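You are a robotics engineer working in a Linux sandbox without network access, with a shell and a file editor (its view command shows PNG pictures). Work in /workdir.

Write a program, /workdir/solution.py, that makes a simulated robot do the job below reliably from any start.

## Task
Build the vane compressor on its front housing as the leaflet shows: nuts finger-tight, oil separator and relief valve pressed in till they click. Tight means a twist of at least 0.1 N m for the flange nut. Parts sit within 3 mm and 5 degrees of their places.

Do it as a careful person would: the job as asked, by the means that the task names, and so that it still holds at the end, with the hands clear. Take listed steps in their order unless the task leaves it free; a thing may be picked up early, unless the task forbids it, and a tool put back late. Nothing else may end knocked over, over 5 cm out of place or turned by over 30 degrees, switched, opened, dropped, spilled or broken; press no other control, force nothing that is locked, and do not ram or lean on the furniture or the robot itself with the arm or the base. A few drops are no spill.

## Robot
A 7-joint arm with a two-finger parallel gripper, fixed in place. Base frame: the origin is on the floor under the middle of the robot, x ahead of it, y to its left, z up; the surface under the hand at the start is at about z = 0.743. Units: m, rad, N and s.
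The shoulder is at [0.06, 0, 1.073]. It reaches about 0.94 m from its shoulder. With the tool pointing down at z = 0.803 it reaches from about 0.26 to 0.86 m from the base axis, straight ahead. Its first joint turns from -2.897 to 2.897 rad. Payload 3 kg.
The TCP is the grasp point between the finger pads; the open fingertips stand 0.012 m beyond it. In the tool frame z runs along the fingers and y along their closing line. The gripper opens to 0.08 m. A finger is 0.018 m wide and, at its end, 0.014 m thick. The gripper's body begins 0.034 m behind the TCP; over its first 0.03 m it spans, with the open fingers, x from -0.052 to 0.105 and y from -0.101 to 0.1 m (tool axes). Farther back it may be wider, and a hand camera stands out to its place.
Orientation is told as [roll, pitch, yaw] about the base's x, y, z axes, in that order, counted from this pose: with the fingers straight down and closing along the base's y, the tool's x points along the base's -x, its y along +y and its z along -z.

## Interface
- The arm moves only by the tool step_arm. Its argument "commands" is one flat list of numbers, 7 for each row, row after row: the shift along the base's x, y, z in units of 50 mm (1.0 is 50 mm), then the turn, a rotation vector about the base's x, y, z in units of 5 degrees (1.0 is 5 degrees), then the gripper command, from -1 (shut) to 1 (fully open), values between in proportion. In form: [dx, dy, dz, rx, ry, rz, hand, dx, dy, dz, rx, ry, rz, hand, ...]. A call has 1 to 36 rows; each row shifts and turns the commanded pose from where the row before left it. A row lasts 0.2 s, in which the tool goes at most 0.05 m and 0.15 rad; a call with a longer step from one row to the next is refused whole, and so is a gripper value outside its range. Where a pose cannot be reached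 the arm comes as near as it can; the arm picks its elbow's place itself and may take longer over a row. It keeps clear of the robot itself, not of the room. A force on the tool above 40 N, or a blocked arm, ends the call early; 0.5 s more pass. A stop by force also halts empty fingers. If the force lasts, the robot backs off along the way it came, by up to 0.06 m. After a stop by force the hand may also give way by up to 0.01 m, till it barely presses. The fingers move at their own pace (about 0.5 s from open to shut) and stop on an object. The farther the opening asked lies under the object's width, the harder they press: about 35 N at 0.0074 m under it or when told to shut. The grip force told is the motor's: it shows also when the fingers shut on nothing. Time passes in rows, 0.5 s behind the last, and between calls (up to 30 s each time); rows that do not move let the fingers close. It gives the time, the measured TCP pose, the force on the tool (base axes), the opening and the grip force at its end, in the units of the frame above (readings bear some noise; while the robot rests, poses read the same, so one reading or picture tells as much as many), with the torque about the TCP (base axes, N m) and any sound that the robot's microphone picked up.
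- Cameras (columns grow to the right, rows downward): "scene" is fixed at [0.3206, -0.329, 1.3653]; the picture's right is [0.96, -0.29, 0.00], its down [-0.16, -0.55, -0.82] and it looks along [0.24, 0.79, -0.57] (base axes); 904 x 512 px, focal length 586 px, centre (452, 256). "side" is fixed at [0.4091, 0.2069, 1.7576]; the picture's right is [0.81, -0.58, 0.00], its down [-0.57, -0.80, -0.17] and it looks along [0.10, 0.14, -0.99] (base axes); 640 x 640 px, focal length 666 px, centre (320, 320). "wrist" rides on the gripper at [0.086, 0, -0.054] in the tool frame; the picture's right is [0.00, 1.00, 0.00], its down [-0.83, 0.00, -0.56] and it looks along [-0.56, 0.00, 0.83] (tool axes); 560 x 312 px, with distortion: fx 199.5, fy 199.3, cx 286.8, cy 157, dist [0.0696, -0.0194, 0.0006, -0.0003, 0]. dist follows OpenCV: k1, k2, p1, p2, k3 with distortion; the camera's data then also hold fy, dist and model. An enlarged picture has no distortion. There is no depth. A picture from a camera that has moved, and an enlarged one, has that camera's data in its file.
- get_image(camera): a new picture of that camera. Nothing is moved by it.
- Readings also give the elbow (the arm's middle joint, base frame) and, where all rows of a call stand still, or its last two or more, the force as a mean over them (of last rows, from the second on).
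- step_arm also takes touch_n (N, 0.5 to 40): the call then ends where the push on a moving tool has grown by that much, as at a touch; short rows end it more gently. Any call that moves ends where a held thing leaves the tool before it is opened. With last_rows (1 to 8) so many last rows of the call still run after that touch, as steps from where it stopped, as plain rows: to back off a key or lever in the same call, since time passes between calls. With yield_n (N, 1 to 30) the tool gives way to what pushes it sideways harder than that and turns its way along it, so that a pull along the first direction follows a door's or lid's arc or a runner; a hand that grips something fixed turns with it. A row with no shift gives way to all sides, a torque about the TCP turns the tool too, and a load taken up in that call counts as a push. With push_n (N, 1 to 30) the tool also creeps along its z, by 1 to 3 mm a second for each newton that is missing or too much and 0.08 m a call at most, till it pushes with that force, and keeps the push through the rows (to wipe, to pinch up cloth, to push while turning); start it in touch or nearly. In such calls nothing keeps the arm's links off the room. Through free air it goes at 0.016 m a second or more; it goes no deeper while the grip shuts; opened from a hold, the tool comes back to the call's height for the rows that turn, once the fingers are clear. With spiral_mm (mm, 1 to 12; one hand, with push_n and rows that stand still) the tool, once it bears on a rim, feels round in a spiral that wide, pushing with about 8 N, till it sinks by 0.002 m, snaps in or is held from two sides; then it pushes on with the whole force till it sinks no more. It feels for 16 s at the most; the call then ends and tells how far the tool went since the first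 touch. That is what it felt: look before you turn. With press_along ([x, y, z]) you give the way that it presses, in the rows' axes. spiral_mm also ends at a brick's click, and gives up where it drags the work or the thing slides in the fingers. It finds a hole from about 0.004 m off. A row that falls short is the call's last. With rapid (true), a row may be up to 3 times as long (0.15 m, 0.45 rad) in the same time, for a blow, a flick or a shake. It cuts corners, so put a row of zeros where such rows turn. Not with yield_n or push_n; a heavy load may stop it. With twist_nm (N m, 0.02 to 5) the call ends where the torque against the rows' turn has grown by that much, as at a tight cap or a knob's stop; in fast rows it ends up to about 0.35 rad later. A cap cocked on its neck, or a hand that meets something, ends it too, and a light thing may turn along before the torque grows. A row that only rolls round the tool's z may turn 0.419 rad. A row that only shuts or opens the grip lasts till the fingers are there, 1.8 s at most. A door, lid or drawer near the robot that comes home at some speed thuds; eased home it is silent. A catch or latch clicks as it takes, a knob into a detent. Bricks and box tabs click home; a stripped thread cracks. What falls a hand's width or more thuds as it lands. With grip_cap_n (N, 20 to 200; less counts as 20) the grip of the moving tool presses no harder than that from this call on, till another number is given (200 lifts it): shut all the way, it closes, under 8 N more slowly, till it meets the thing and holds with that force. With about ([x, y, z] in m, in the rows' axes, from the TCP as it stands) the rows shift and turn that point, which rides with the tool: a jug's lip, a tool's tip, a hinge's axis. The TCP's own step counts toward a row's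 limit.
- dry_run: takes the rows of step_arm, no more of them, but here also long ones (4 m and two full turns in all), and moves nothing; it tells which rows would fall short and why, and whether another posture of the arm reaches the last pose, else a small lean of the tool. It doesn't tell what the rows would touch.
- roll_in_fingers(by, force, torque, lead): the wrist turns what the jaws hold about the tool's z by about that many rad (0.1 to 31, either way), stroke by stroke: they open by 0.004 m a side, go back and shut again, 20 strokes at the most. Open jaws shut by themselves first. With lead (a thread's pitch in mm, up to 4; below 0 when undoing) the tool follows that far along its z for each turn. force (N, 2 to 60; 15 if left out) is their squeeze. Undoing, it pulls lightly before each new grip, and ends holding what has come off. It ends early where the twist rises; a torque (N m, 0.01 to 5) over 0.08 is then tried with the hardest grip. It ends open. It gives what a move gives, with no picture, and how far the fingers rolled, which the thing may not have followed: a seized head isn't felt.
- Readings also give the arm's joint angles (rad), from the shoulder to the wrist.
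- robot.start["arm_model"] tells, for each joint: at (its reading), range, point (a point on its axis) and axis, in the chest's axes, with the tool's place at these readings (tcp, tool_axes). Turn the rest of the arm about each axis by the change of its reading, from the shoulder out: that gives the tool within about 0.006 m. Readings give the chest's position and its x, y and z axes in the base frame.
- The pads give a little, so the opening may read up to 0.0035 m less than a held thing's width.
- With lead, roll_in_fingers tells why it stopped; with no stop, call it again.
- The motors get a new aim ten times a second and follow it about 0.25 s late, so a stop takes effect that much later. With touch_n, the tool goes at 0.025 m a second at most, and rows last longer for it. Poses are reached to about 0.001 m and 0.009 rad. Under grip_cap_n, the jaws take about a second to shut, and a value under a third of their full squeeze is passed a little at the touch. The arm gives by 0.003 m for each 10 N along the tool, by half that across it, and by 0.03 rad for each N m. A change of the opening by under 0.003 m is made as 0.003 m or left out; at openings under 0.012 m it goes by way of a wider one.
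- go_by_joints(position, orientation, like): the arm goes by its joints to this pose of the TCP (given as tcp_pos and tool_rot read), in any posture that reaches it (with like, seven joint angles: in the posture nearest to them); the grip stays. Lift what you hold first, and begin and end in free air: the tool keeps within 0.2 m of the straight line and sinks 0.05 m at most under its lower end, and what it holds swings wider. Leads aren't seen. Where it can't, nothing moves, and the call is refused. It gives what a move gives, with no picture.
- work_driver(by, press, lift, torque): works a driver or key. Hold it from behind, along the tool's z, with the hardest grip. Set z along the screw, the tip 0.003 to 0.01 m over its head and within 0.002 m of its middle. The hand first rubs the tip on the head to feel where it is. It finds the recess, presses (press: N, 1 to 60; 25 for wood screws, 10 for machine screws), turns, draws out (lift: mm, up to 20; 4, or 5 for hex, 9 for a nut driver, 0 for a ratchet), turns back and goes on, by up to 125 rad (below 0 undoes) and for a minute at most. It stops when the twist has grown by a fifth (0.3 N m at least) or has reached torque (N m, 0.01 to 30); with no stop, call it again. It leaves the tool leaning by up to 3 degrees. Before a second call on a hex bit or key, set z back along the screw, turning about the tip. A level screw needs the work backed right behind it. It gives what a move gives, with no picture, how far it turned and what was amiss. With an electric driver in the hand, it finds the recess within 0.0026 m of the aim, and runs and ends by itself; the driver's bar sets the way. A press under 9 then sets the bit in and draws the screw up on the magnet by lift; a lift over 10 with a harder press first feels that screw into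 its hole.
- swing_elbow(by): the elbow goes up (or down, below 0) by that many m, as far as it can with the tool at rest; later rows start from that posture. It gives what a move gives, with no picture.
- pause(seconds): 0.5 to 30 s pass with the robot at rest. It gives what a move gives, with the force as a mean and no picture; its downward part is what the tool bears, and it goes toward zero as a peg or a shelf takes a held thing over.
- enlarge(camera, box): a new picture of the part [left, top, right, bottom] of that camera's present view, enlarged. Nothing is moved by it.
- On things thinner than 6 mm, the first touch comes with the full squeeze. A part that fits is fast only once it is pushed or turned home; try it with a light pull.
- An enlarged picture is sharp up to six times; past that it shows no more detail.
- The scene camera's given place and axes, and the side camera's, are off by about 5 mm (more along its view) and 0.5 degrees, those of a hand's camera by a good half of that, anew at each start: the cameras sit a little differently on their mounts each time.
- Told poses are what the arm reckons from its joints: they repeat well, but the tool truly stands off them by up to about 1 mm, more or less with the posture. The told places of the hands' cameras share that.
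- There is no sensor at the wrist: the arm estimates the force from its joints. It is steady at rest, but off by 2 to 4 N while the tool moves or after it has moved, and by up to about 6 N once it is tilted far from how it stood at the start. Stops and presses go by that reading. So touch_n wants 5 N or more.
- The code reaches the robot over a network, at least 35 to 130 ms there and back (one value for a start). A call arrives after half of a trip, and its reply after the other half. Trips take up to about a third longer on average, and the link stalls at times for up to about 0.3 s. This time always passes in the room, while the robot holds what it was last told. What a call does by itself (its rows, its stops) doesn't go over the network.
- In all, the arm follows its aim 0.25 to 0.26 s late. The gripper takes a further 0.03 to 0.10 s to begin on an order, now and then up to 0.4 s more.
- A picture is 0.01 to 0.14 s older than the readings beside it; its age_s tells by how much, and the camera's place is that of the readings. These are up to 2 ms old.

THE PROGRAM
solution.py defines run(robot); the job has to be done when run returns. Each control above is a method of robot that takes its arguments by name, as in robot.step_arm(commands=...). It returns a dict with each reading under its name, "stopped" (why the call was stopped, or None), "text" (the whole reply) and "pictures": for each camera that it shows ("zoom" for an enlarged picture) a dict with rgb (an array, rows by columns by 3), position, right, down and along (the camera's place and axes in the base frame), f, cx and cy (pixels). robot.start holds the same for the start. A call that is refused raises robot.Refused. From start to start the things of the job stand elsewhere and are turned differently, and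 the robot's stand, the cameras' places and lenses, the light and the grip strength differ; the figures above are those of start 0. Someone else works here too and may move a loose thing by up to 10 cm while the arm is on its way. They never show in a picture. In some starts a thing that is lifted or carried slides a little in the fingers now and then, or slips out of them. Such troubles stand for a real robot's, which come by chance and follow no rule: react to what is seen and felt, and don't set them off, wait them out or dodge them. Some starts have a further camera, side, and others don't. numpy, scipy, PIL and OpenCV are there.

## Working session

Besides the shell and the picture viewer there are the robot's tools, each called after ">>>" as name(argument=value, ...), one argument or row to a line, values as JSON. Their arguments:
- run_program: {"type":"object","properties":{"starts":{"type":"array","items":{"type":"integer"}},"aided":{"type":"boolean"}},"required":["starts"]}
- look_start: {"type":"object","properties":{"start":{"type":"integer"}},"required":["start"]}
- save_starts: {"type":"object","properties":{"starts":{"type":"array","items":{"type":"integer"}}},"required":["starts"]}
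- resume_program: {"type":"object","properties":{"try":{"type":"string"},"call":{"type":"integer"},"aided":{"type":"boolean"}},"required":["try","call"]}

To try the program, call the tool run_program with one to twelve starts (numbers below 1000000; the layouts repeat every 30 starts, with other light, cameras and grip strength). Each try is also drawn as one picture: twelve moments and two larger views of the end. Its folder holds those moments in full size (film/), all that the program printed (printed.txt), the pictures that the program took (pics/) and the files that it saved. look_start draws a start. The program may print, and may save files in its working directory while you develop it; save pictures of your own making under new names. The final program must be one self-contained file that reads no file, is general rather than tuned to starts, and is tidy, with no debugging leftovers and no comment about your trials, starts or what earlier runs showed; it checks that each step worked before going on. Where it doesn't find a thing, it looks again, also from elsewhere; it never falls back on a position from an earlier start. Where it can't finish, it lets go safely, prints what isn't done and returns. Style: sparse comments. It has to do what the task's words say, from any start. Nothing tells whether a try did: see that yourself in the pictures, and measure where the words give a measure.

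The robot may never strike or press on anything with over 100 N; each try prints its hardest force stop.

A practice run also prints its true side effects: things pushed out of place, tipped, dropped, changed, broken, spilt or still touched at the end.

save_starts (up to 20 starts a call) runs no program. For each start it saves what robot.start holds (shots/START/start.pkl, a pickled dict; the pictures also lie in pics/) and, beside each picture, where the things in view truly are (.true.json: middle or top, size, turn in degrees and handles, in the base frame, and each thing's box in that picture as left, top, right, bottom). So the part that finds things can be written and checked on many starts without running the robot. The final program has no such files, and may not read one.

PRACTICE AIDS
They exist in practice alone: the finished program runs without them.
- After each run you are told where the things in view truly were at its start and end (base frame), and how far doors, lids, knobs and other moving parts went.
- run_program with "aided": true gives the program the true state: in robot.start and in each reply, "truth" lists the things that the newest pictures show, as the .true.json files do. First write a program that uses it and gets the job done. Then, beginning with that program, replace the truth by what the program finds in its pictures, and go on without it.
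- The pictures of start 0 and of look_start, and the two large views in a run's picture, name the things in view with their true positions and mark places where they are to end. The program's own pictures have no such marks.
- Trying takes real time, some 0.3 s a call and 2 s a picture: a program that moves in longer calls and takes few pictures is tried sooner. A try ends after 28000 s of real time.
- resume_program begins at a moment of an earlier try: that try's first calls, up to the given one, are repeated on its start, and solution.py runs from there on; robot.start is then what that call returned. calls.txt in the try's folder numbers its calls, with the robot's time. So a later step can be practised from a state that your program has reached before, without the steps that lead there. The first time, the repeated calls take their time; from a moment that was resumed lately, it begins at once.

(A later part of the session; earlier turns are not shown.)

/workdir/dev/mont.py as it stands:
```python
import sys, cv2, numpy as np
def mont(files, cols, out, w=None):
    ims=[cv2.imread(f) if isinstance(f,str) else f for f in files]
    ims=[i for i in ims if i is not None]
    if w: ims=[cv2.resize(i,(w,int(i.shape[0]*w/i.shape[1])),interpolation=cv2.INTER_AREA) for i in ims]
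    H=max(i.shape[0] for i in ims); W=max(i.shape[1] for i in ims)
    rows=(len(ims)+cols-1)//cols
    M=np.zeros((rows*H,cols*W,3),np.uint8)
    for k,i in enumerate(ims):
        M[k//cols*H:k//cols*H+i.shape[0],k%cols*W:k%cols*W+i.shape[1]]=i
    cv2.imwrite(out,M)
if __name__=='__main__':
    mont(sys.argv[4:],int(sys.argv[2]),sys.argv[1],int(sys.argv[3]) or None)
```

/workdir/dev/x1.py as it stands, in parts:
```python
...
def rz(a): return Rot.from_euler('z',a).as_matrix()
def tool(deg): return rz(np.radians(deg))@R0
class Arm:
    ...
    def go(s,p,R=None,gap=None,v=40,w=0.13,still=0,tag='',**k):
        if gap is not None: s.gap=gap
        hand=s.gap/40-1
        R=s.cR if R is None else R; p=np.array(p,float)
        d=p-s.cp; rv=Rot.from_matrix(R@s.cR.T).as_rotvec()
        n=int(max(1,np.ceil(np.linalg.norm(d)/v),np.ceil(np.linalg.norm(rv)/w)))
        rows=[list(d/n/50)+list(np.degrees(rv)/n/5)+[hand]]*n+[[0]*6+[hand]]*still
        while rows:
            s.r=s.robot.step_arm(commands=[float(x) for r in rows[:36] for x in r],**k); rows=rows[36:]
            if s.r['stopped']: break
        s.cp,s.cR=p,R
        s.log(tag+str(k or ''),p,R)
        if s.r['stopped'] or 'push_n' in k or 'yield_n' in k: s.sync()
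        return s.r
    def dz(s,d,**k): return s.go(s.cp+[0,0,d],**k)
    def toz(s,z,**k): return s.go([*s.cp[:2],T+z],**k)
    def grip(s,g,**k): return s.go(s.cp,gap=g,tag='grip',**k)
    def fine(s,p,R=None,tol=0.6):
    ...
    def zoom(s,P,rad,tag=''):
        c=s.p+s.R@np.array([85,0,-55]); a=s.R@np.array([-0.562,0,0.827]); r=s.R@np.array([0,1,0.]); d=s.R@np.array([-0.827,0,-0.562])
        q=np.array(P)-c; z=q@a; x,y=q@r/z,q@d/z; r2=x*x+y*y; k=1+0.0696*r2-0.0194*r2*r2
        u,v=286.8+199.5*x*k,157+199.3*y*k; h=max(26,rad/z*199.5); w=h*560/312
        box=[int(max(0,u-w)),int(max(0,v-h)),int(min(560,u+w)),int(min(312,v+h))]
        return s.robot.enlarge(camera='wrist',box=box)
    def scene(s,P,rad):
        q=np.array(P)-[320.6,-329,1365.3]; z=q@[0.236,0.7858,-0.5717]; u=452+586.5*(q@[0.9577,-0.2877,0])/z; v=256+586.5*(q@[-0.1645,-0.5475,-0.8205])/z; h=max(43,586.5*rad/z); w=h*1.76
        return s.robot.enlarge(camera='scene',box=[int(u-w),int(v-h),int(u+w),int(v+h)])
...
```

>>> run_program(
  starts=[0],
  aided=true,
)

```text
start 0: the program ran to its end; ended at 101 s after 91 calls; force stops 0; side effects: none; picture: runs/006_start0/film.png
truly, at the start (base frame, m): needle bearing middle [0.472, 0.645, 0.751], turned -123.0 degrees; needle bearing middle [0.283, 0.574, 0.751], turned 128.0 degrees; oval cylinder middle [0.39, 0.524, 0.763], turned -12.0 degrees; slotted rotor middle [0.495, 0.078, 0.795], turned 137.0 degrees; vane middle [0.633, 0.214, 0.768], turned 34.0 degrees; vane middle [0.648, 0.192, 0.768], turned 34.0 degrees; vane middle [0.663, 0.171, 0.768], turned 34.0 degrees; vane middle [0.678, 0.15, 0.768], turned 34.0 degrees; vane middle [0.692, 0.128, 0.768], turned 34.0 degrees; valve sleeve middle [0.668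, 0.41, 0.763], turned -136.0 degrees; valve sleeve middle [0.513, 0.473, 0.763], turned -20.0 degrees; end plate middle [0.543, 0.584, 0.756], turned 30.0 degrees; flange nut middle [0.464, 0.441, 0.752], turned -71.0 degrees; flange nut middle [0.459, 0.258, 0.752], turned -54.0 degrees; flange nut middle [0.415, 0.365, 0.752], turned -56.0 degrees; flange nut middle [0.563, 0.258, 0.752], turned 143.0 degrees
truly, at the end (base frame, m): needle bearing middle [0.472, 0.645, 0.751], turned -123.0 degrees; needle bearing middle [0.293, 0.593, 0.751], turned 129.0 degrees; oval cylinder middle [0.39, 0.524, 0.763], turned -12.0 degrees; slotted rotor middle [0.495, 0.078, 0.795], turned 137.0 degrees; vane middle [0.633, 0.214, 0.768], turned 34.0 degrees; vane middle [0.648, 0.192, 0.768], turned 34.0 degrees; vane middle [0.663, 0.171, 0.768], turned 34.0 degrees; vane middle [0.678, 0.15, 0.768], turned 34.0 degrees; vane middle [0.692, 0.128, 0.768], turned 34.0 degrees; valve sleeve middle [0.668, 0.41, 0.763], turned -136.0 degrees; valve sleeve middle [0.513, 0.473, 0.763], turned -20.0 degrees; end plate middle [0.543, 0.584, 0.756], turned 30.0 degrees; flange nut middle [0.464, 0.441, 0.752], turned -71.0 degrees; flange nut middle [0.459, 0.258, 0.752], turned -54.0 degrees; flange nut middle [0.415, 0.365, 0.752], turned -56.0 degrees; flange nut middle [0.563, 0.258, 0.752], turned 143.0 degrees
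     0.002] F [1.2, -0.2, -3.2] [0.02, 0.03, -0.01] gap 0.0338 0.1 
#69  t=78.2 z=70.1 err [-0.1 -0.5  0.1] [ 0.001 -0.     0.002] F [1.4, -0.1, -2.7] [0.1, -0.14, 0.0] gap 0.0338 0.0 
{'name': 'needle bearing', 'centre': [0.293, 0.593, 0.751], 'size': [0.024, 0.024, 0.016], 'yaw': 129.0, 'tilt': 0, 'foot_top_z': [0.743, 0.759]}
#71  t=79.2 z=41.0 err [0.1 0.6 1. ] [ 0.003 -0.001  0.002] F [0.9, -0.2, -3.5] [0.03, -0.2, 0.15] gap 0.0338 0.1 
#72  t=80.2 z=21.1 err [ 0.  -0.2  1.1] [ 0.003 -0.001  0.002] F [1.9, 0.2, -3.8] [-0.08, 0.02, 0.08] gap 0.0338 0.1 
#73 grip t=81.3 z=20.3 err [ 0.1 -0.5  0.3] [ 0.001 -0.     0.   ] F [1.5, 0.3, -2.8] [-0.13, -0.01, 0.01] gap 0.0226 34.6 
#74  t=82.7 z=170.3 err [-0.6 -0.9  0.3] [0. 0. 0.] F [0.5, 0.7, -3.3] [0.05, -0.11, -0.09] gap 0.0226 35.4 
#76  t=84.7 z=170.2 err [-0.5 -0.6  0.2] [ 0.001 -0.     0.002] F [0.9, -0.8, -3.2] [0.0, -0.01, -0.14] gap 0.0226 34.8 
#77  t=86.5 z=170.4 err [0.1 0.1 0.4] [-0.    -0.002  0.   ] F [0.2, -0.2, -1.2] [-0.15, -0.11, -0.09] gap 0.0226 35.1 
#79  t=88.1 z=21.1 err [-0.3 -0.3  0.1] [ 0.003 -0.001  0.002] F [2.0, 0.8, -1.8] [-0.11, -0.04, -0.33] gap 0.0226 35.1 
#80 grip t=89.1 z=20.8 err [-0.1 -0.5 -0.2] [ 0.001 -0.     0.   ] F [1.9, 1.1, -0.9] [-0.09, -0.03, -0.32] gap 0.0338 0.0 
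#81  t=90.2 z=70.2 err [ 0.1 -0.8  0.2] [ 0.001 -0.     0.   ] F [1.2, -0.6, -2.2] [0.1, -0.22, -0.34] gap 0.0338 0.1 
{'name': 'needle bearing', 'centre': [0.293, 0.593, 0.751], 'size': [0.024, 0.024, 0.016], 'yaw': 129.0, 'tilt': 0, 'foot_top_z': [0.743, 0.759]}
#83  t=91.1 z=41.2 err [0.3 0.4 1.2] [ 0.003 -0.001  0.   ] F [1.9, -0.4, -1.0] [-0.03, 0.06, 0.02] gap 0.0338 0.1 
#84  t=92.0 z=21.1 err [0.  0.  1.1] [ 0.001 -0.     0.002] F [2.1, 1.3, -2.5] [-0.04, 0.12, -0.05] gap 0.0338 0.0 
#85 grip t=93.0 z=20.1 err [ 0.  -0.4  0.1] [ 0.001 -0.     0.   ] F [1.9, 1.7, -2.7] [-0.08, 0.07, -0.04] gap 0.0226 34.6 
#86  t=94.4 z=171.0 err [-0.4 -0.4  1. ] [0. 0. 0.] F [-0.6, 1.2, -3.5] [-0.06, -0.27, 0.06] gap 0.0226 34.8 
#88  t=96.4 z=170.3 err [-0.3 -0.9  0.3] [ 0.001 -0.     0.   ] F [0.7, 1.0, -2.3] [-0.04, -0.07, 0.04] gap 0.0226 35.3 
#89  t=98.2 z=170.8 err [-0.1 -0.2  0.8] [-0.    -0.002  0.   ] F [-0.3, -1.0, -2.1] [0.04, -0.36, -0.05] gap 0.0226 35.0 
#91  t=99.8 z=21.5 err [-0.3 -0.1  0.5] [ 0.002 -0.003  0.002] F [1.0, 0.3, -2.7] [0.04, -0.03, 0.06] gap 0.0226 35.0 
#92 grip t=100.6 z=21.3 err [ 0.  -0.5  0.3] [-0.    -0.002  0.002] F [0.6, 0.4, -2.6] [0.05, -0.07, 0.06] gap 0.0338 0.1
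```

```bash
cd /workdir; d=$(ls -d runs/* | tail -1); echo $d; grep -E "name|\{|grip" $d/printed.txt | sed 's/err.*gap/gap/' | cut -c1-250; cd $d/pics; python3 ../../../dev/mont.py /tmp/a.png 4 400 $(ls *zoom.png)
```

```text
runs/006_start0
{'name': 'needle bearing', 'centre': [0.283, 0.574, 0.751], 'size': [0.024, 0.024, 0.016], 'yaw': 128.0, 'tilt': 0, 'foot_top_z': [0.743, 0.759]}
#7 grip t=8.5 z=19.7 gap 0.0229 34.7 
#14 grip t=24.3 z=20.7 gap 0.0335 0.1 
{'name': 'needle bearing', 'centre': [0.283, 0.573, 0.751], 'size': [0.024, 0.024, 0.016], 'yaw': 133.0, 'tilt': 0, 'foot_top_z': [0.743, 0.759]}
#19 grip t=28.2 z=20.3 gap 0.0226 34.8 
#26 grip t=36.0 z=20.6 gap 0.0335 0.0 
{'name': 'needle bearing', 'centre': [0.283, 0.573, 0.751], 'size': [0.024, 0.024, 0.016], 'yaw': 133.0, 'tilt': 0, 'foot_top_z': [0.743, 0.759]}
#31 grip t=40.0 z=20.4 gap 0.0226 34.6 
#38 grip t=47.8 z=20.8 gap 0.0335 0.0 
{'name': 'needle bearing', 'centre': [0.282, 0.572, 0.751], 'size': [0.024, 0.024, 0.016], 'yaw': 133.0, 'tilt': 0, 'foot_top_z': [0.743, 0.759]}
#43 grip t=51.7 z=16.1 gap 0.0226 34.5 
#50 grip t=59.7 z=17.9 gap 0.0335 0.1 
{'name': 'needle bearing', 'centre': [0.282, 0.572, 0.751], 'size': [0.024, 0.024, 0.016], 'yaw': 133.0, 'tilt': 0, 'foot_top_z': [0.743, 0.759]}
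#55 grip t=63.9 z=21.8 gap 0.0224 35.0 
#56  t=65.3 z=146.3 gap 0.0 27.3 {'stopped in row 4': 'the held thing left the tool; the commanded pose is now the measured one'}
{'name': 'needle bearing', 'centre': [0.292, 0.593, 0.751], 'size': [0.024, 0.024, 0.016], 'yaw': 129.0, 'tilt': 0, 'foot_top_z': [0.743, 0.759]}
#61 grip t=69.6 z=20.3 gap 0.0229 35.8 
#68 grip t=77.2 z=21.0 gap 0.0338 0.1 
{'name': 'needle bearing', 'centre': [0.293, 0.593, 0.751], 'size': [0.024, 0.024, 0.016], 'yaw': 129.0, 'tilt': 0, 'foot_top_z': [0.743, 0.759]}
#73 grip t=81.3 z=20.3 gap 0.0226 34.6 
#80 grip t=89.1 z=20.8 gap 0.0338 0.0 
{'name': 'needle bearing', 'centre': [0.293, 0.593, 0.751], 'size': [0.024, 0.024, 0.016], 'yaw': 129.0, 'tilt': 0, 'foot_top_z': [0.743, 0.759]}
#85 grip t=93.0 z=20.1 gap 0.0226 34.6 
#92 grip t=100.6 z=21.3 gap 0.0338 0.1 
```

View /tmp/a.png

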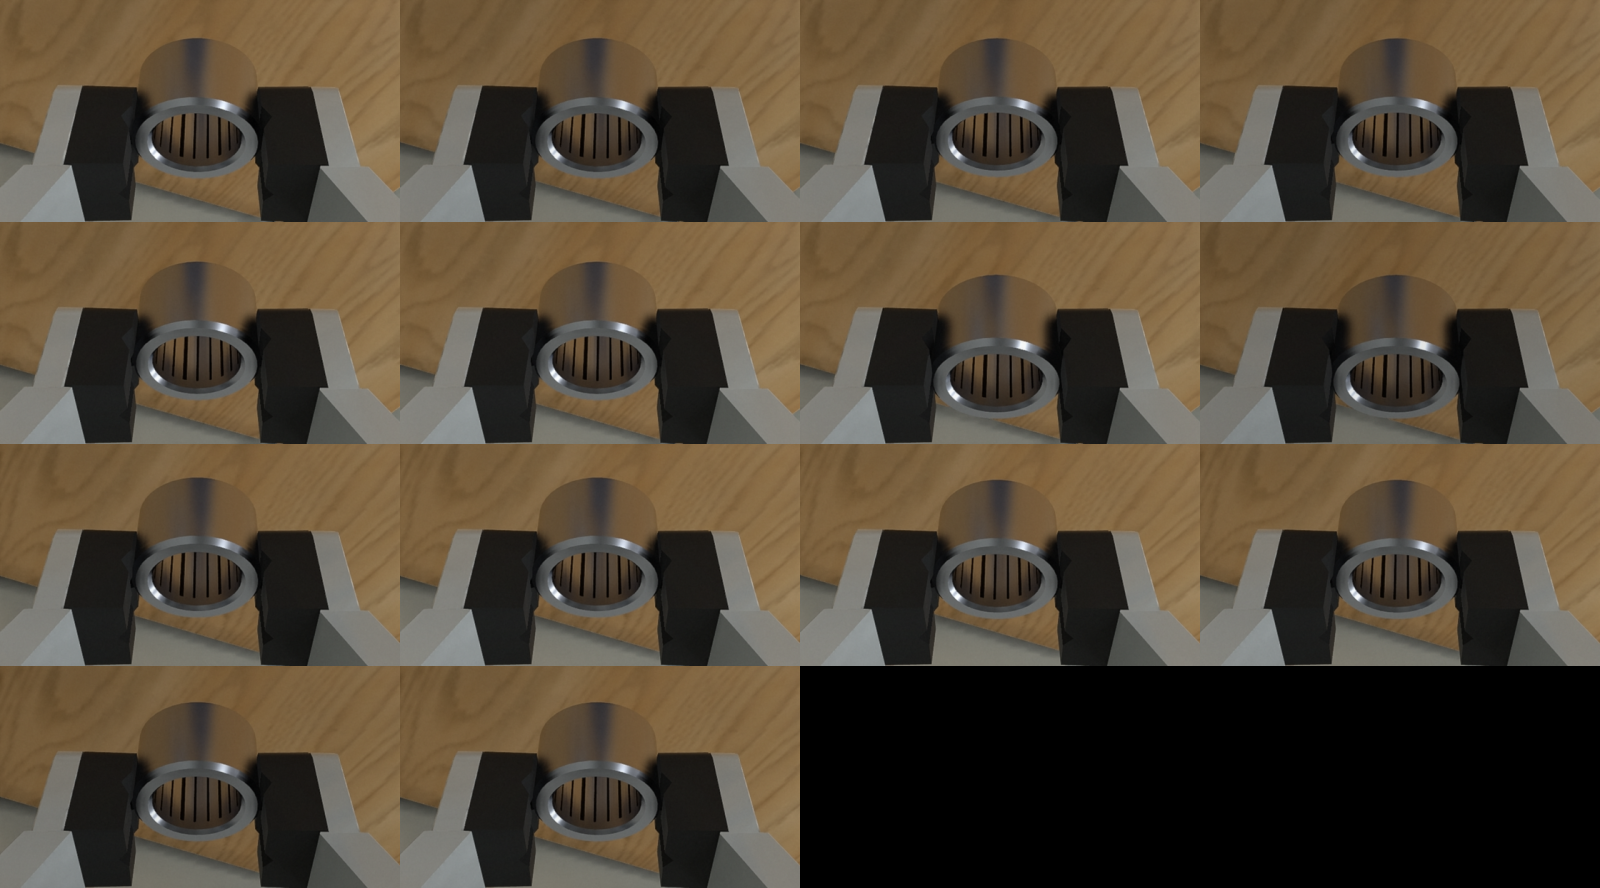

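```bash
cd /workdir; cat dev/x1.py > solution.py; cat >> solution.py <<'E'
def run(robot):
    global T
    a=Arm(robot)
    def truth(n):
        r=robot.get_image(camera='wrist'); return [t for t in r['truth'] if t['name']==n]
    tt=[t for t in robot.start['truth'] if t['name']=='needle bearing']
    t=min(tt,key=lambda t:np.hypot(*t['centre'][:2])); T=t['foot_top_z'][0]*1e3
    B=np.array(t['centre'])*1e3; B[2]=T
    yaw=[t for t in robot.start['truth'] if t['name']=='vane'][0]['yaw']
    a.go(B+[0,0,200],tool(yaw),gap=34)
    for i in range(24):
        z=15; v=40
        a.go(B+[0,0,70],gap=34)
        t=min(truth('needle bearing'),key=lambda t:np.linalg.norm(np.array(t['centre'])*1e3-B)); print(t)
        if t['tilt']>10 and t['tilt']<170: break
        B[:2]=np.array(t['centre'][:2])*1e3
        a.go(B+[0,0,60]); a.go(B+[0,0,z])
        a.grip(0)
        if a.toz(190,v=v)['stopped']: continue
        if a.go(B+[0,-200,190],v=v)['stopped']: continue
        if a.go(B+[0,0,190],v=v)['stopped']: continue
        t=max(truth('needle bearing'),key=lambda t:t['centre'][2]); print('HELD',np.round(np.array(t['centre'])*1e3-a.p,1),t['tilt'])
        a.toz(z+1); a.grip(34)
    print('\n'*2500)
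E
```

```text
(no output)
```

>>> run_program(
  starts=[0,4,13],
  aided=true,
)

```text
start 0: the program ran to its end; ended at 58 s after 53 calls; force stops 0; side effects: none; picture: runs/007_start0/film.png
truly, at the start (base frame, m): needle bearing middle [0.472, 0.645, 0.751], turned -123.0 degrees; needle bearing middle [0.283, 0.574, 0.751], turned 128.0 degrees; oval cylinder middle [0.39, 0.524, 0.763], turned -12.0 degrees; slotted rotor middle [0.495, 0.078, 0.795], turned 137.0 degrees; vane middle [0.633, 0.214, 0.768], turned 34.0 degrees; vane middle [0.648, 0.192, 0.768], turned 34.0 degrees; vane middle [0.663, 0.171, 0.768], turned 34.0 degrees; vane middle [0.678, 0.15, 0.768], turned 34.0 degrees; vane middle [0.692, 0.128, 0.768], turned 34.0 degrees; valve sleeve middle [0.668, 0.41, 0.763], turned -136.0 degrees; valve sleeve middle [0.513, 0.473, 0.763], turned -20.0 degrees; end plate middle [0.543, 0.584, 0.756], turned 30.0 degrees; flange nut middle [0.464, 0.441, 0.752], turned -71.0 degrees; flange nut middle [0.459, 0.258, 0.752], turned -54.0 degrees; flange nut middle [0.415, 0.365, 0.752], turned -56.0 degrees; flange nut middle [0.563, 0.258, 0.752], turned 143.0 degrees
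truly, at the end (base frame, m): needle bearing middle [0.472, 0.645, 0.751], turned -123.0 degrees; needle bearing middle [0.299, 0.557, 0.755], turned -131.0 degrees; oval cylinder middle [0.39, 0.524, 0.763], turned -12.0 degrees; slotted rotor middle [0.495, 0.078, 0.795], turned 137.0 degrees; vane middle [0.633, 0.214, 0.768], turned 34.0 degrees; vane middle [0.648, 0.192, 0.768], turned 34.0 degrees; vane middle [0.663, 0.171, 0.768], turned 34.0 degrees; vane middle [0.678, 0.15, 0.768], turned 34.0 degrees; vane middle [0.692, 0.128, 0.768], turned 34.0 degrees; valve sleeve middle [0.668, 0.41, 0.763], turned -136.0 degrees; valve sleeve middle [0.513, 0.473, 0.763], turned -20.0 degrees; end plate middle [0.543, 0.584, 0.756], turned 30.0 degrees; flange nut middle [0.464, 0.441, 0.752], turned -71.0 degrees; flange nut middle [0.459, 0.258, 0.752], turned -54.0 degrees; flange nut middle [0.415, 0.365, 0.752], turned -56.0 degrees; flange nut middle [0.563, 0.258, 0.752], turned 143.0 degrees

start 4: the program ran to its end; ended at 267 s after 257 calls; force stops 3, the hardest at 48 N; side effects: none; picture: runs/007_start4/film.png
truly, at the start (base frame, m): needle bearing middle [0.585, 0.5, 0.754], turned -74.0 degrees; needle bearing middle [0.684, 0.277, 0.754], turned -137.0 degrees; oval cylinder middle [0.407, 0.301, 0.766], turned -6.0 degrees; slotted rotor middle [0.374, 0.108, 0.798], turned -117.0 degrees; vane middle [0.58, 0.023, 0.771], turned 13.0 degrees; vane middle [0.585, -0.002, 0.771], turned 13.0 degrees; vane middle [0.591, -0.027, 0.771], turned 13.0 degrees; vane middle [0.597, -0.053, 0.771], turned 13.0 degrees; vane middle [0.603, -0.078, 0.771], turned 13.0 degrees; valve sleeve middle [0.685, -0.109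, 0.766], turned 33.0 degrees; valve sleeve middle [0.498, 0.014, 0.766], turned 147.0 degrees; end plate middle [0.656, 0.382, 0.759], turned -84.0 degrees; flange nut middle [0.432, 0.145, 0.755], turned -56.0 degrees; flange nut middle [0.575, 0.301, 0.755], turned -88.0 degrees; flange nut middle [0.473, 0.137, 0.755], turned -78.0 degrees; flange nut middle [0.535, 0.11, 0.755], turned -67.0 degrees
truly, at the end (base frame, m): needle bearing middle [0.585, 0.5, 0.754], turned -74.0 degrees; needle bearing middle [0.684, 0.223, 0.758], turned -102.0 degrees; oval cylinder middle [0.407, 0.301, 0.766], turned -6.0 degrees; slotted rotor middle [0.374, 0.108, 0.798], turned -117.0 degrees; vane middle [0.58, 0.023, 0.771], turned 13.0 degrees; vane middle [0.585, -0.002, 0.771], turned 13.0 degrees; vane middle [0.591, -0.027, 0.771], turned 13.0 degrees; vane middle [0.597, -0.053, 0.771], turned 13.0 degrees; vane middle [0.603, -0.078, 0.771], turned 13.0 degrees; valve sleeve middle [0.685, -0.109, 0.766], turned 33.0 degrees; valve sleeve middle [0.498, 0.014, 0.766], turned 147.0 degrees; end plate middle [0.656, 0.382, 0.759], turned -84.0 degrees; flange nut middle [0.432, 0.145, 0.755], turned -56.0 degrees; flange nut middle [0.575, 0.301, 0.755], turned -88.0 degrees; flange nut middle [0.473, 0.137, 0.755], turned -78.0 degrees; flange nut middle [0.535, 0.11, 0.755], turned -67.0 degrees

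start 13: the program ran to its end; ended at 268 s after 255 calls; force stops 0; side effects: none; picture: runs/007_start13/film.png
truly, at the start (base frame, m): needle bearing middle [0.44, 0.357, 0.745], turned -146.0 degrees; needle bearing middle [0.767, 0.367, 0.745], turned -61.0 degrees; oval cylinder middle [0.595, 0.315, 0.757], turned -101.0 degrees; slotted rotor middle [0.458, 0.037, 0.789], turned 151.0 degrees; vane middle [0.595, -0.016, 0.762], turned 3.0 degrees; vane middle [0.597, -0.042, 0.762], turned 3.0 degrees; vane middle [0.598, -0.068, 0.762], turned 3.0 degrees; vane middle [0.599, -0.094, 0.762], turned 3.0 degrees; vane middle [0.601, -0.12, 0.762], turned 3.0 degrees; valve sleeve middle [0.801, -0.074, 0.757], turned 35.0 degrees; valve sleeve middle [0.696, 0.018, 0.757], turned -68.0 degrees; end plate middle [0.438, 0.213, 0.75], turned -20.0 degrees; flange nut middle [0.537, 0.202, 0.746], turned 59.0 degrees; flange nut middle [0.579, 0.135, 0.746], turned -91.0 degrees; flange nut middle [0.522, 0.073, 0.746], turned -95.0 degrees; flange nut middle [0.578, 0.051, 0.746], turned -88.0 degrees
truly, at the end (base frame, m): needle bearing middle [0.435, 0.423, 0.745], turned -130.0 degrees; needle bearing middle [0.767, 0.367, 0.745], turned -61.0 degrees; oval cylinder middle [0.595, 0.315, 0.757], turned -101.0 degrees; slotted rotor middle [0.458, 0.037, 0.789], turned 151.0 degrees; vane middle [0.595, -0.016, 0.762], turned 3.0 degrees; vane middle [0.597, -0.042, 0.762], turned 3.0 degrees; vane middle [0.598, -0.068, 0.762], turned 3.0 degrees; vane middle [0.599, -0.094, 0.762], turned 3.0 degrees; vane middle [0.601, -0.12, 0.762], turned 3.0 degrees; valve sleeve middle [0.801, -0.074, 0.757], turned 35.0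 degrees; valve sleeve middle [0.696, 0.018, 0.757], turned -68.0 degrees; end plate middle [0.438, 0.213, 0.75], turned -20.0 degrees; flange nut middle [0.537, 0.202, 0.746], turned 59.0 degrees; flange nut middle [0.579, 0.135, 0.746], turned -91.0 degrees; flange nut middle [0.522, 0.073, 0.746], turned -95.0 degrees; flange nut middle [0.578, 0.051, 0.746], turned -88.0 degrees
```

```bash
cd /workdir; for d in $(ls -d runs/* | tail -3); do echo $d; grep -E "HELD|stopped" $d/printed.txt | sed 's/err.*gap/gap/' | cut -c1-110 | tr '\n' ';'; echo; done
```

```text
runs/007_start0
HELD [ 0.3  1.  -6.5] 0;HELD [ 0.6 -0.1 -7.2] 0;HELD [-0.6 -0.1 -6.6] 0;HELD [-0.1  0.6 -6.4] 0;#52  t=56.8 z=166.7 gap 0.0 27.4 {'stopped in row 5': 'the held thing left the tool; the commanded pose is now;
runs/007_start13
HELD [ 0.4 -0.4 -6. ] 0;HELD [-0.1 -0.7 -6.8] 0;HELD [ 0.5 -1.1 -5.9] 1;HELD [ 0.  -1.  -7.1] 0;HELD [ 0.4 -0.8 -5.9] 1;HELD [-0.2 -0.6 -6.7] 1;HELD [-0.5 -0.9 -6.4] 1;HELD [ 0.9 -0.8 -7.3] 0;HELD [-0.4 -0.8 -6.6] 1;HELD [-0.7 -0.3 -7.2] 0;HELD [ 0.1 -0.8 -6.5] 0;HELD [-0.4 -0.5 -7.1] 0;HELD [ 0.3  0.  -7. ] 0;HELD [ 0.5 -0.1 -7.4] 0;HELD [ 0.1 -0.1 -6.8] 0;HELD [-0.2 -0.9 -6.7] 0;HELD [ 0.5 -0.2 -6.3] 0;HELD [-1.  -1.2 -6.3] 0;HELD [-0.3 -0.8 -6.8] 0;HELD [-0.6 -0.3 -7.2] 0;#228  t=239.6 z=167.0 gap 0.0 32.8 {'stopped in row 5': 'the held thing left the tool; the commanded pose is n;HELD [ 0.  -0.6 -6.1] 1;#245  t=255.8 z=158.2 gap 0.0 32.6 {'stopped in row 5': 'the held thing left the tool; the commanded pose is n;HELD [-0.4  0.4 -6.4] 0;
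runs/007_start4
HELD [ 0.5  0.3 -7.6] 0;HELD [ 1.  -0.1 -8.1] 0;HELD [ 1.   0.7 -8.1] 0;#41  t=44.8 z=159.3 gap 0.0 23.7 {'stopped in row 5': 'the held thing left the tool; the commanded pose is now;HELD [-0.3 -0.3 -7.2] 0;HELD [-0.2  0.6 -7.3] 0;HELD [-0.5  1.  -7.3] 0;HELD [ 0.   0.9 -7.3] 0;HELD [-0.3  0.  -6.6] 0;HELD [-0.2  0.6 -7.1] 0;HELD [ 0.6 -0.1 -7.2] 0;HELD [-0.2  0.3 -7.8] 0;HELD [-0.5  0.  -7.3] 0;HELD [-0.1  0.2 -7.3] 0;HELD [-0.4 -0.1 -6.8] 0;#170  t=173.2 z=189.0 gap 0.0 23.9 {'heard': 'thud', 'stopped in row 5': 'the held thing left the tool; the co;HELD [-0.4 -0.5 -6.8] 0;HELD [ 0.7  0.9 -8.3] 0;HELD [  0.8   0.6 -10.7] 0;#207  t=213.9 z=43.1 gap 0.0335 0.0 {'stops so far': '1, the hardest at 43 N', 'stopped in row 2': 'the force ;HELD [-115.7  279.  -183.1] 0;#213  t=221.1 z=40.3 gap 0.0 0.0 {'stops so far': '2, the hardest at 43 N', 'stopped in row 5': 'the force on ;HELD [-0.3  0.  -7.2] 0;HELD [ 0.3  0.7 -7.3] 0;HELD [-0.1  0.5 -7.7] 0;HELD [-0.1 -0.1 -7.9] 0;#257  t=265.6 z=42.7 gap 0.0227 30.5 {'stops so far': '3, the hardest at 48 N', 'stopped in row 5': 'the force;
```

```bash
cd /workdir
cat dev/x1.py > solution.py; cat >> solution.py <<'E'
def run(robot):
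    a=Arm(robot)
    C=np.array([710,203,T]); Rt=rz(np.radians(34))
    c=robot.start['pictures']['scene']
    Q=np.array([440,60,1020.])
    v=Q-c['position']*1e3; v/=np.linalg.norm(v)
    z=np.array([0,0,-1.]); z-=v*(z@v); z/=np.linalg.norm(z); x=-v; RQ=np.column_stack([x,np.cross(z,x),z])
    items=[('rotor',[494.5,78.3,T+99],34,40,50,(470,60)),('vane',[663,171,T+48],34,14,25,(520,160)),('valve',C+Rt@[-7,-43.4,44],34,30,25,(430,170)),('sep',C+Rt@[55.7,-44,46],34,36,25,(370,260)),
      ('sleeve',[513,473,T+38],-40,26,25,(330,380)),('nut',[414.9,365.1,T+17],-56.35+60,26,12,(400,340)),('bearing',[283.5,574,T+18],150,34,12,(270,480))]
    for n,P,yaw,gap,off,D in items:
        P=np.array(P,float); print(n)
        a.toz(200); a.go([*P[:2],T+200],tool(yaw),gap=gap)
        if n in('valve','sep','sleeve'):
            for dy in (-50,50,0):
                a.go(P+[0,0,65],tool(yaw+dy)); a.zoom(P-[0,0,8],25)
        a.go(P+[0,0,30]); a.fine(P,tol=.8); a.grip(0); a.zoom(P-[0,0,8],25 if n!='rotor' else 45)
        if a.dz(25,v=6)['stopped'] or a.toz(230,v=20)['stopped']: continue
        a.zoom(a.p-[0,0,off*.7],off+5)
        if a.go(Q,RQ)['stopped']: continue
        a.scene(Q+z*off,off*1.3)
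        if a.go([*D,T+200],tool(34))['stopped']: continue
        a.go([*D,T+off*1.5+18],Rot.from_rotvec(rz(np.radians(34))@[0,0.7,0]).as_matrix()@tool(34))
        a.grip(60)
        a.go([*D,T+200],tool(34))
    for P in [(470,60),(480,170),(370,290),(300,430)]:
        a.go([*P,T+160],tool(34),gap=80); r=robot.get_image(camera='wrist'); print([(t['name'],t['centre'],t['tilt'],t['yaw']) for t in r['truth'] if t['tilt']>5]); a.zoom([*P,T],80)
    print('\n'*2500)
E
```

```text
(no output)
```

>>> run_program(
  starts=[0],
  aided=true,
)

```text
start 0: the program crashed; ended at 0 s after 1 calls; force stops 0; side effects: none; picture: runs/008_start0/film.png
truly, at the start (base frame, m): needle bearing middle [0.472, 0.645, 0.751], turned -123.0 degrees; needle bearing middle [0.283, 0.574, 0.751], turned 128.0 degrees; oval cylinder middle [0.39, 0.524, 0.763], turned -12.0 degrees; slotted rotor middle [0.495, 0.078, 0.795], turned 137.0 degrees; vane middle [0.633, 0.214, 0.768], turned 34.0 degrees; vane middle [0.648, 0.192, 0.768], turned 34.0 degrees; vane middle [0.663, 0.171, 0.768], turned 34.0 degrees; vane middle [0.678, 0.15, 0.768], turned 34.0 degrees; vane middle [0.692, 0.128, 0.768], turned 34.0 degrees; valve sleeve middle [0.668, 0.41, 0.763], turned -136.0 degrees; valve sleeve middle [0.513, 0.473, 0.763], turned -20.0 degrees; end plate middle [0.543, 0.584, 0.756], turned 30.0 degrees; flange nut middle [0.464, 0.441, 0.752], turned -71.0 degrees; flange nut middle [0.459, 0.258, 0.752], turned -54.0 degrees; flange nut middle [0.415, 0.365, 0.752], turned -56.0 degrees; flange nut middle [0.563, 0.258, 0.752], turned 143.0 degrees
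truly, at the end (base frame, m): needle bearing middle [0.472, 0.645, 0.751], turned -123.0 degrees; needle bearing middle [0.283, 0.574, 0.751], turned 128.0 degrees; oval cylinder middle [0.39, 0.524, 0.763], turned -12.0 degrees; slotted rotor middle [0.495, 0.078, 0.795], turned 137.0 degrees; vane middle [0.633, 0.214, 0.768], turned 34.0 degrees; vane middle [0.648, 0.192, 0.768], turned 34.0 degrees; vane middle [0.663, 0.171, 0.768], turned 34.0 degrees; vane middle [0.678, 0.15, 0.768], turned 34.0 degrees; vane middle [0.692, 0.128, 0.768], turned 34.0 degrees; valve sleeve middle [0.668, 0.41, 0.763], turned -136.0 degrees; valve sleeve middle [0.513, 0.473, 0.763], turned -20.0 degrees; end plate middle [0.543, 0.584, 0.756], turned 30.0 degrees; flange nut middle [0.464, 0.441, 0.752], turned -71.0 degrees; flange nut middle [0.459, 0.258, 0.752], turned -54.0 degrees; flange nut middle [0.415, 0.365, 0.752], turned -56.0 degrees; flange nut middle [0.563, 0.258, 0.752], turned 143.0 degrees
rotor
Traceback (most recent call last):
  File "solution.py", line 67, in run
    a.toz(200); a.go([*P[:2],T+200],tool(yaw),gap=gap)
    ~~~~~^^^^^
  File "solution.py", line 33, in toz
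    def toz(s,z,**k): return s.go([*s.cp[:2],T+z],**k)
                             ~~~~^^^^^^^^^^^^^^^^^^^^^
  File "solution.py", line 26, in go
    s.r=s.robot.step_arm(commands=[float(x) for r in rows[:36] for x in r],**k); rows=rows[36:]
        ~~~~~~~~~~~~~~~~^^^^^^^^^^^^^^^^^^^^^^^^^^^^^^^^^^^^^^^^^^^^^^^^^^^^^^^
Refused: 1.0025000000000004 is not a number from -1 to 1
```

```bash
cd /workdir; d=$(ls -d runs/* | tail -1); echo $d; grep -E "^[a-z\[]|\{|grip" $d/printed.txt | sed 's/err.*gap/gap/' | cut -c1-250; cd $d/pics; ls *zoom.png | tr '\n' ' '; python3 ../../../dev/mont.py /tmp/a.png 5 380 $(ls *zoom.png)
```

```text
runs/008_start0
rotorls: cannot access '*zoom.png': No such file or directory
ls: cannot access '*zoom.png': No such file or directory
Traceback (most recent call last):
  File "/workdir/runs/008_start0/pics/../../../dev/mont.py", line 13, in <module>
    mont(sys.argv[4:],int(sys.argv[2]),sys.argv[1],int(sys.argv[3]) or None)
    ~~~~^^^^^^^^^^^^^^^^^^^^^^^^^^^^^^^^^^^^^^^^^^^^^^^^^^^^^^^^^^^^^^^^^^^^
  File "/workdir/runs/008_start0/pics/../../../dev/mont.py", line 6, in mont
    H=max(i.shape[0] for i in ims); W=max(i.shape[1] for i in ims)
ValueError: max() iterable argument is empty
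```

View /tmp/a.png

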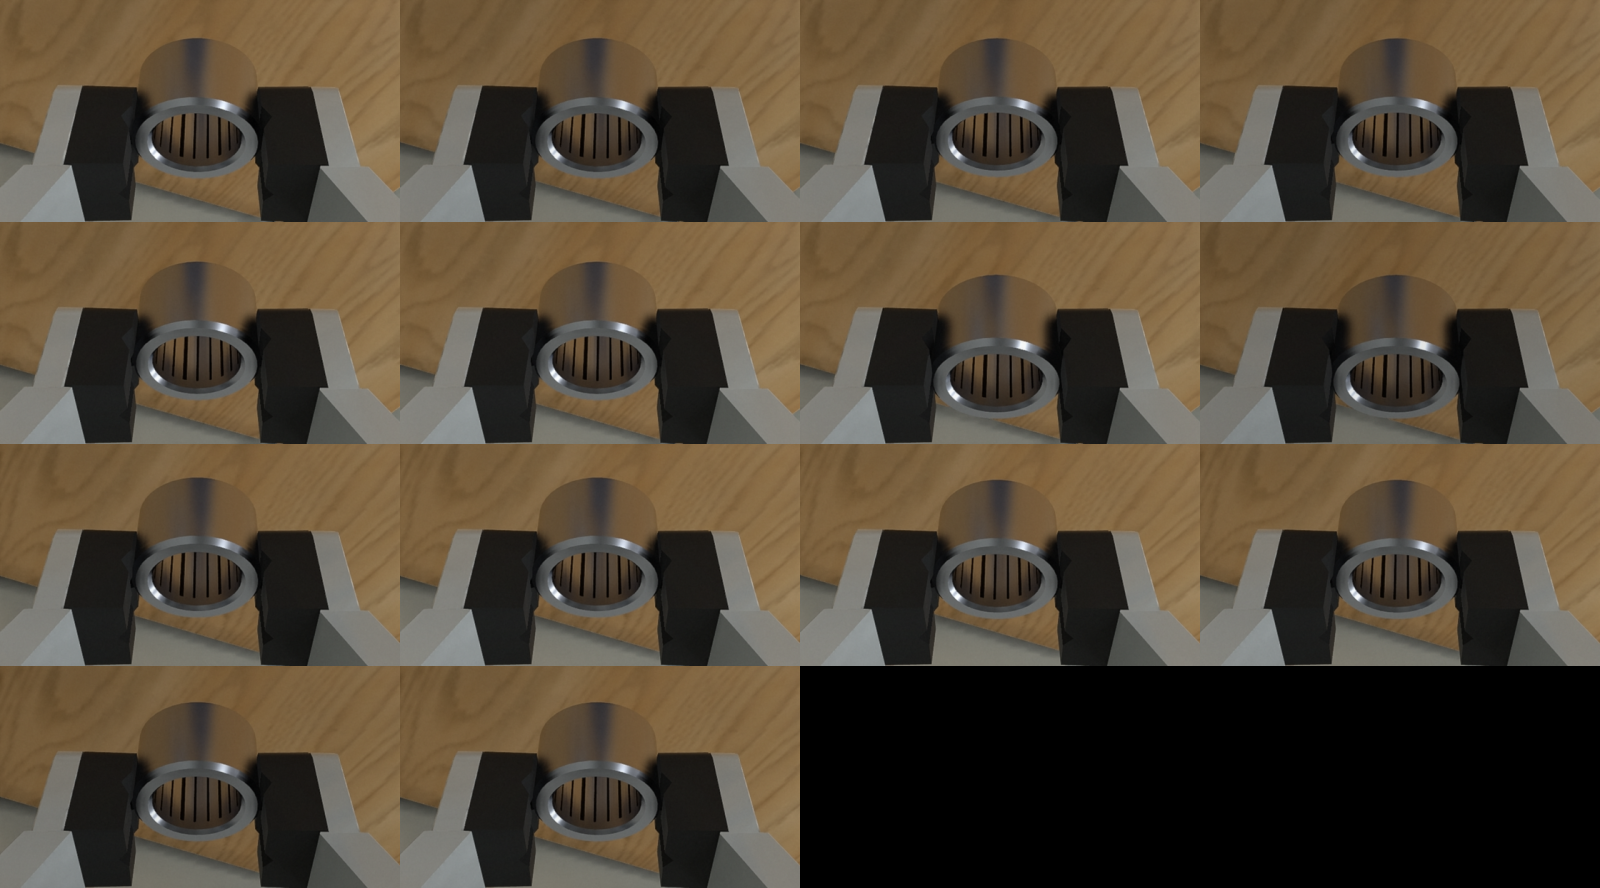

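```bash
cd /workdir; sed -i 's|hand=s.gap/40-1|hand=min(1,s.gap/40-1)|' dev/x1.py solution.py; rm /tmp/a.png
```

```text
(no output)
```

>>> run_program(
  starts=[0],
  aided=true,
)

```text
start 0: the program ran to its end; ended at 183 s after 138 calls; force stops 0; side effects: none; picture: runs/009_start0/film.png
truly, at the start (base frame, m): needle bearing middle [0.472, 0.645, 0.751], turned -123.0 degrees; needle bearing middle [0.283, 0.574, 0.751], turned 128.0 degrees; oval cylinder middle [0.39, 0.524, 0.763], turned -12.0 degrees; slotted rotor middle [0.495, 0.078, 0.795], turned 137.0 degrees; vane middle [0.633, 0.214, 0.768], turned 34.0 degrees; vane middle [0.648, 0.192, 0.768], turned 34.0 degrees; vane middle [0.663, 0.171, 0.768], turned 34.0 degrees; vane middle [0.678, 0.15, 0.768], turned 34.0 degrees; vane middle [0.692, 0.128, 0.768], turned 34.0 degrees; valve sleeve middle [0.668, 0.41, 0.763], turned -136.0 degrees; valve sleeve middle [0.513, 0.473, 0.763], turned -20.0 degrees; end plate middle [0.543, 0.584, 0.756], turned 30.0 degrees; flange nut middle [0.464, 0.441, 0.752], turned -71.0 degrees; flange nut middle [0.459, 0.258, 0.752], turned -54.0 degrees; flange nut middle [0.415, 0.365, 0.752], turned -56.0 degrees; flange nut middle [0.563, 0.258, 0.752], turned 143.0 degrees
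truly, at the end (base frame, m): needle bearing middle [0.472, 0.645, 0.751], turned -123.0 degrees; needle bearing middle [0.252, 0.467, 0.751], turned 8.0 degrees; oval cylinder middle [0.39, 0.524, 0.763], turned -12.0 degrees; slotted rotor middle [0.446, 0.044, 0.771], turned 125.0 degrees; vane middle [0.634, 0.214, 0.768], turned 34.0 degrees; vane middle [0.648, 0.192, 0.768], turned 34.0 degrees; vane middle [0.526, 0.154, 0.745], turned 121.0 degrees; vane middle [0.678, 0.149, 0.768], turned 34.0 degrees; vane middle [0.692, 0.128, 0.768], turned 34.0 degrees; valve sleeve middle [0.668, 0.41, 0.763], turned -136.0 degrees; valve sleeve middle [0.334, 0.385, 0.749], turned 125.0 degrees; end plate middle [0.543, 0.584, 0.756], turned 30.0 degrees; flange nut middle [0.464, 0.441, 0.752], turned -71.0 degrees; flange nut middle [0.459, 0.258, 0.752], turned -54.0 degrees; flange nut middle [0.381, 0.355, 0.751], turned 17.0 degrees; flange nut middle [0.563, 0.258, 0.752], turned 143.0 degrees
```

```bash
cd /workdir; d=$(ls -d runs/* | tail -1); echo $d; grep -E "^[a-z\[]|\{|grip" $d/printed.txt | sed 's/err.*gap/gap/' | cut -c1-250; cd $d/pics; ls *zoom.png | tr '\n' ' '; python3 ../../../dev/mont.py /tmp/a.png 5 380 $(ls *zoom.png)
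```

```text
runs/009_start0
rotor
#6 grip t=6.3 z=99.2 gap 0.0156 34.3 
#15 grip t=17.7 z=93.8 gap 0.0601 0.0 
vane
#22 grip t=26.3 z=47.6 gap 0.0031 35.0 
#31 grip t=38.1 z=55.0 gap 0.0598 0.1 
valve
#43 grip t=53.2 z=43.9 gap 0.013 34.9 
#52 grip t=65.1 z=55.6 gap 0.0595 0.0 
sep
#64 grip t=81.3 z=46.7 gap 0.0216 34.6 
#73 grip t=93.7 z=55.9 gap 0.0603 0.0 
sleeve
#86 grip t=110.9 z=38.2 gap 0.0122 35.1 
#95 grip t=124.7 z=54.9 gap 0.0603 0.0 
nut
#101 grip t=132.2 z=16.7 gap 0.0125 34.5 
#110 grip t=145.1 z=36.5 gap 0.0601 0.1 
bearing
#117 grip t=155.8 z=17.4 gap 0.0229 34.7 
#126 grip t=171.5 z=36.5 gap 0.0598 0.1 
[('slotted rotor', [0.446, 0.044, 0.771], 90, 125.0), ('vane', [0.526, 0.154, 0.745], 90, 121.0), ('valve sleeve', [0.334, 0.385, 0.749], 90, 125.0), ('flange nut', [0.381, 0.355, 0.751], 93, 17.0)]
[('slotted rotor', [0.446, 0.044, 0.771], 90, 125.0), ('vane', [0.526, 0.154, 0.745], 90, 121.0), ('valve sleeve', [0.334, 0.385, 0.749], 90, 125.0), ('flange nut', [0.381, 0.355, 0.751], 93, 17.0)]
[('slotted rotor', [0.446, 0.044, 0.771], 90, 125.0), ('vane', [0.526, 0.154, 0.745], 90, 121.0), ('valve sleeve', [0.334, 0.385, 0.749], 90, 125.0), ('flange nut', [0.381, 0.355, 0.751], 93, 17.0)]
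[('slotted rotor', [0.446, 0.044, 0.771], 90, 125.0), ('vane', [0.526, 0.154, 0.745], 90, 121.0), ('valve sleeve', [0.334, 0.385, 0.749], 90, 125.0), ('flange nut', [0.381, 0.355, 0.751], 93, 17.0)]
007_zoom.png 010_zoom.png 013_zoom.png 026_zoom.png 030_zoom.png 032_zoom.png 042_zoom.png 045_zoom.png 047_zoom.png 051_zoom.png 055_zoom.png 058_zoom.png 068_zoom.png 071_zoom.png 073_zoom.png 078_zoom.png 081_zoom.png 084_zoom.png 094_zoom.png 097_zoom.png 099_zoom.png 105_zoom.png 108_zoom.png 111_zoom.png 122_zoom.png 126_zoom.png 128_zoom.png 141_zoom.png 145_zoom.png 147_zoom.png 155_zoom.png 159_zoom.png 162_zoom.png 165_zoom.png 
```

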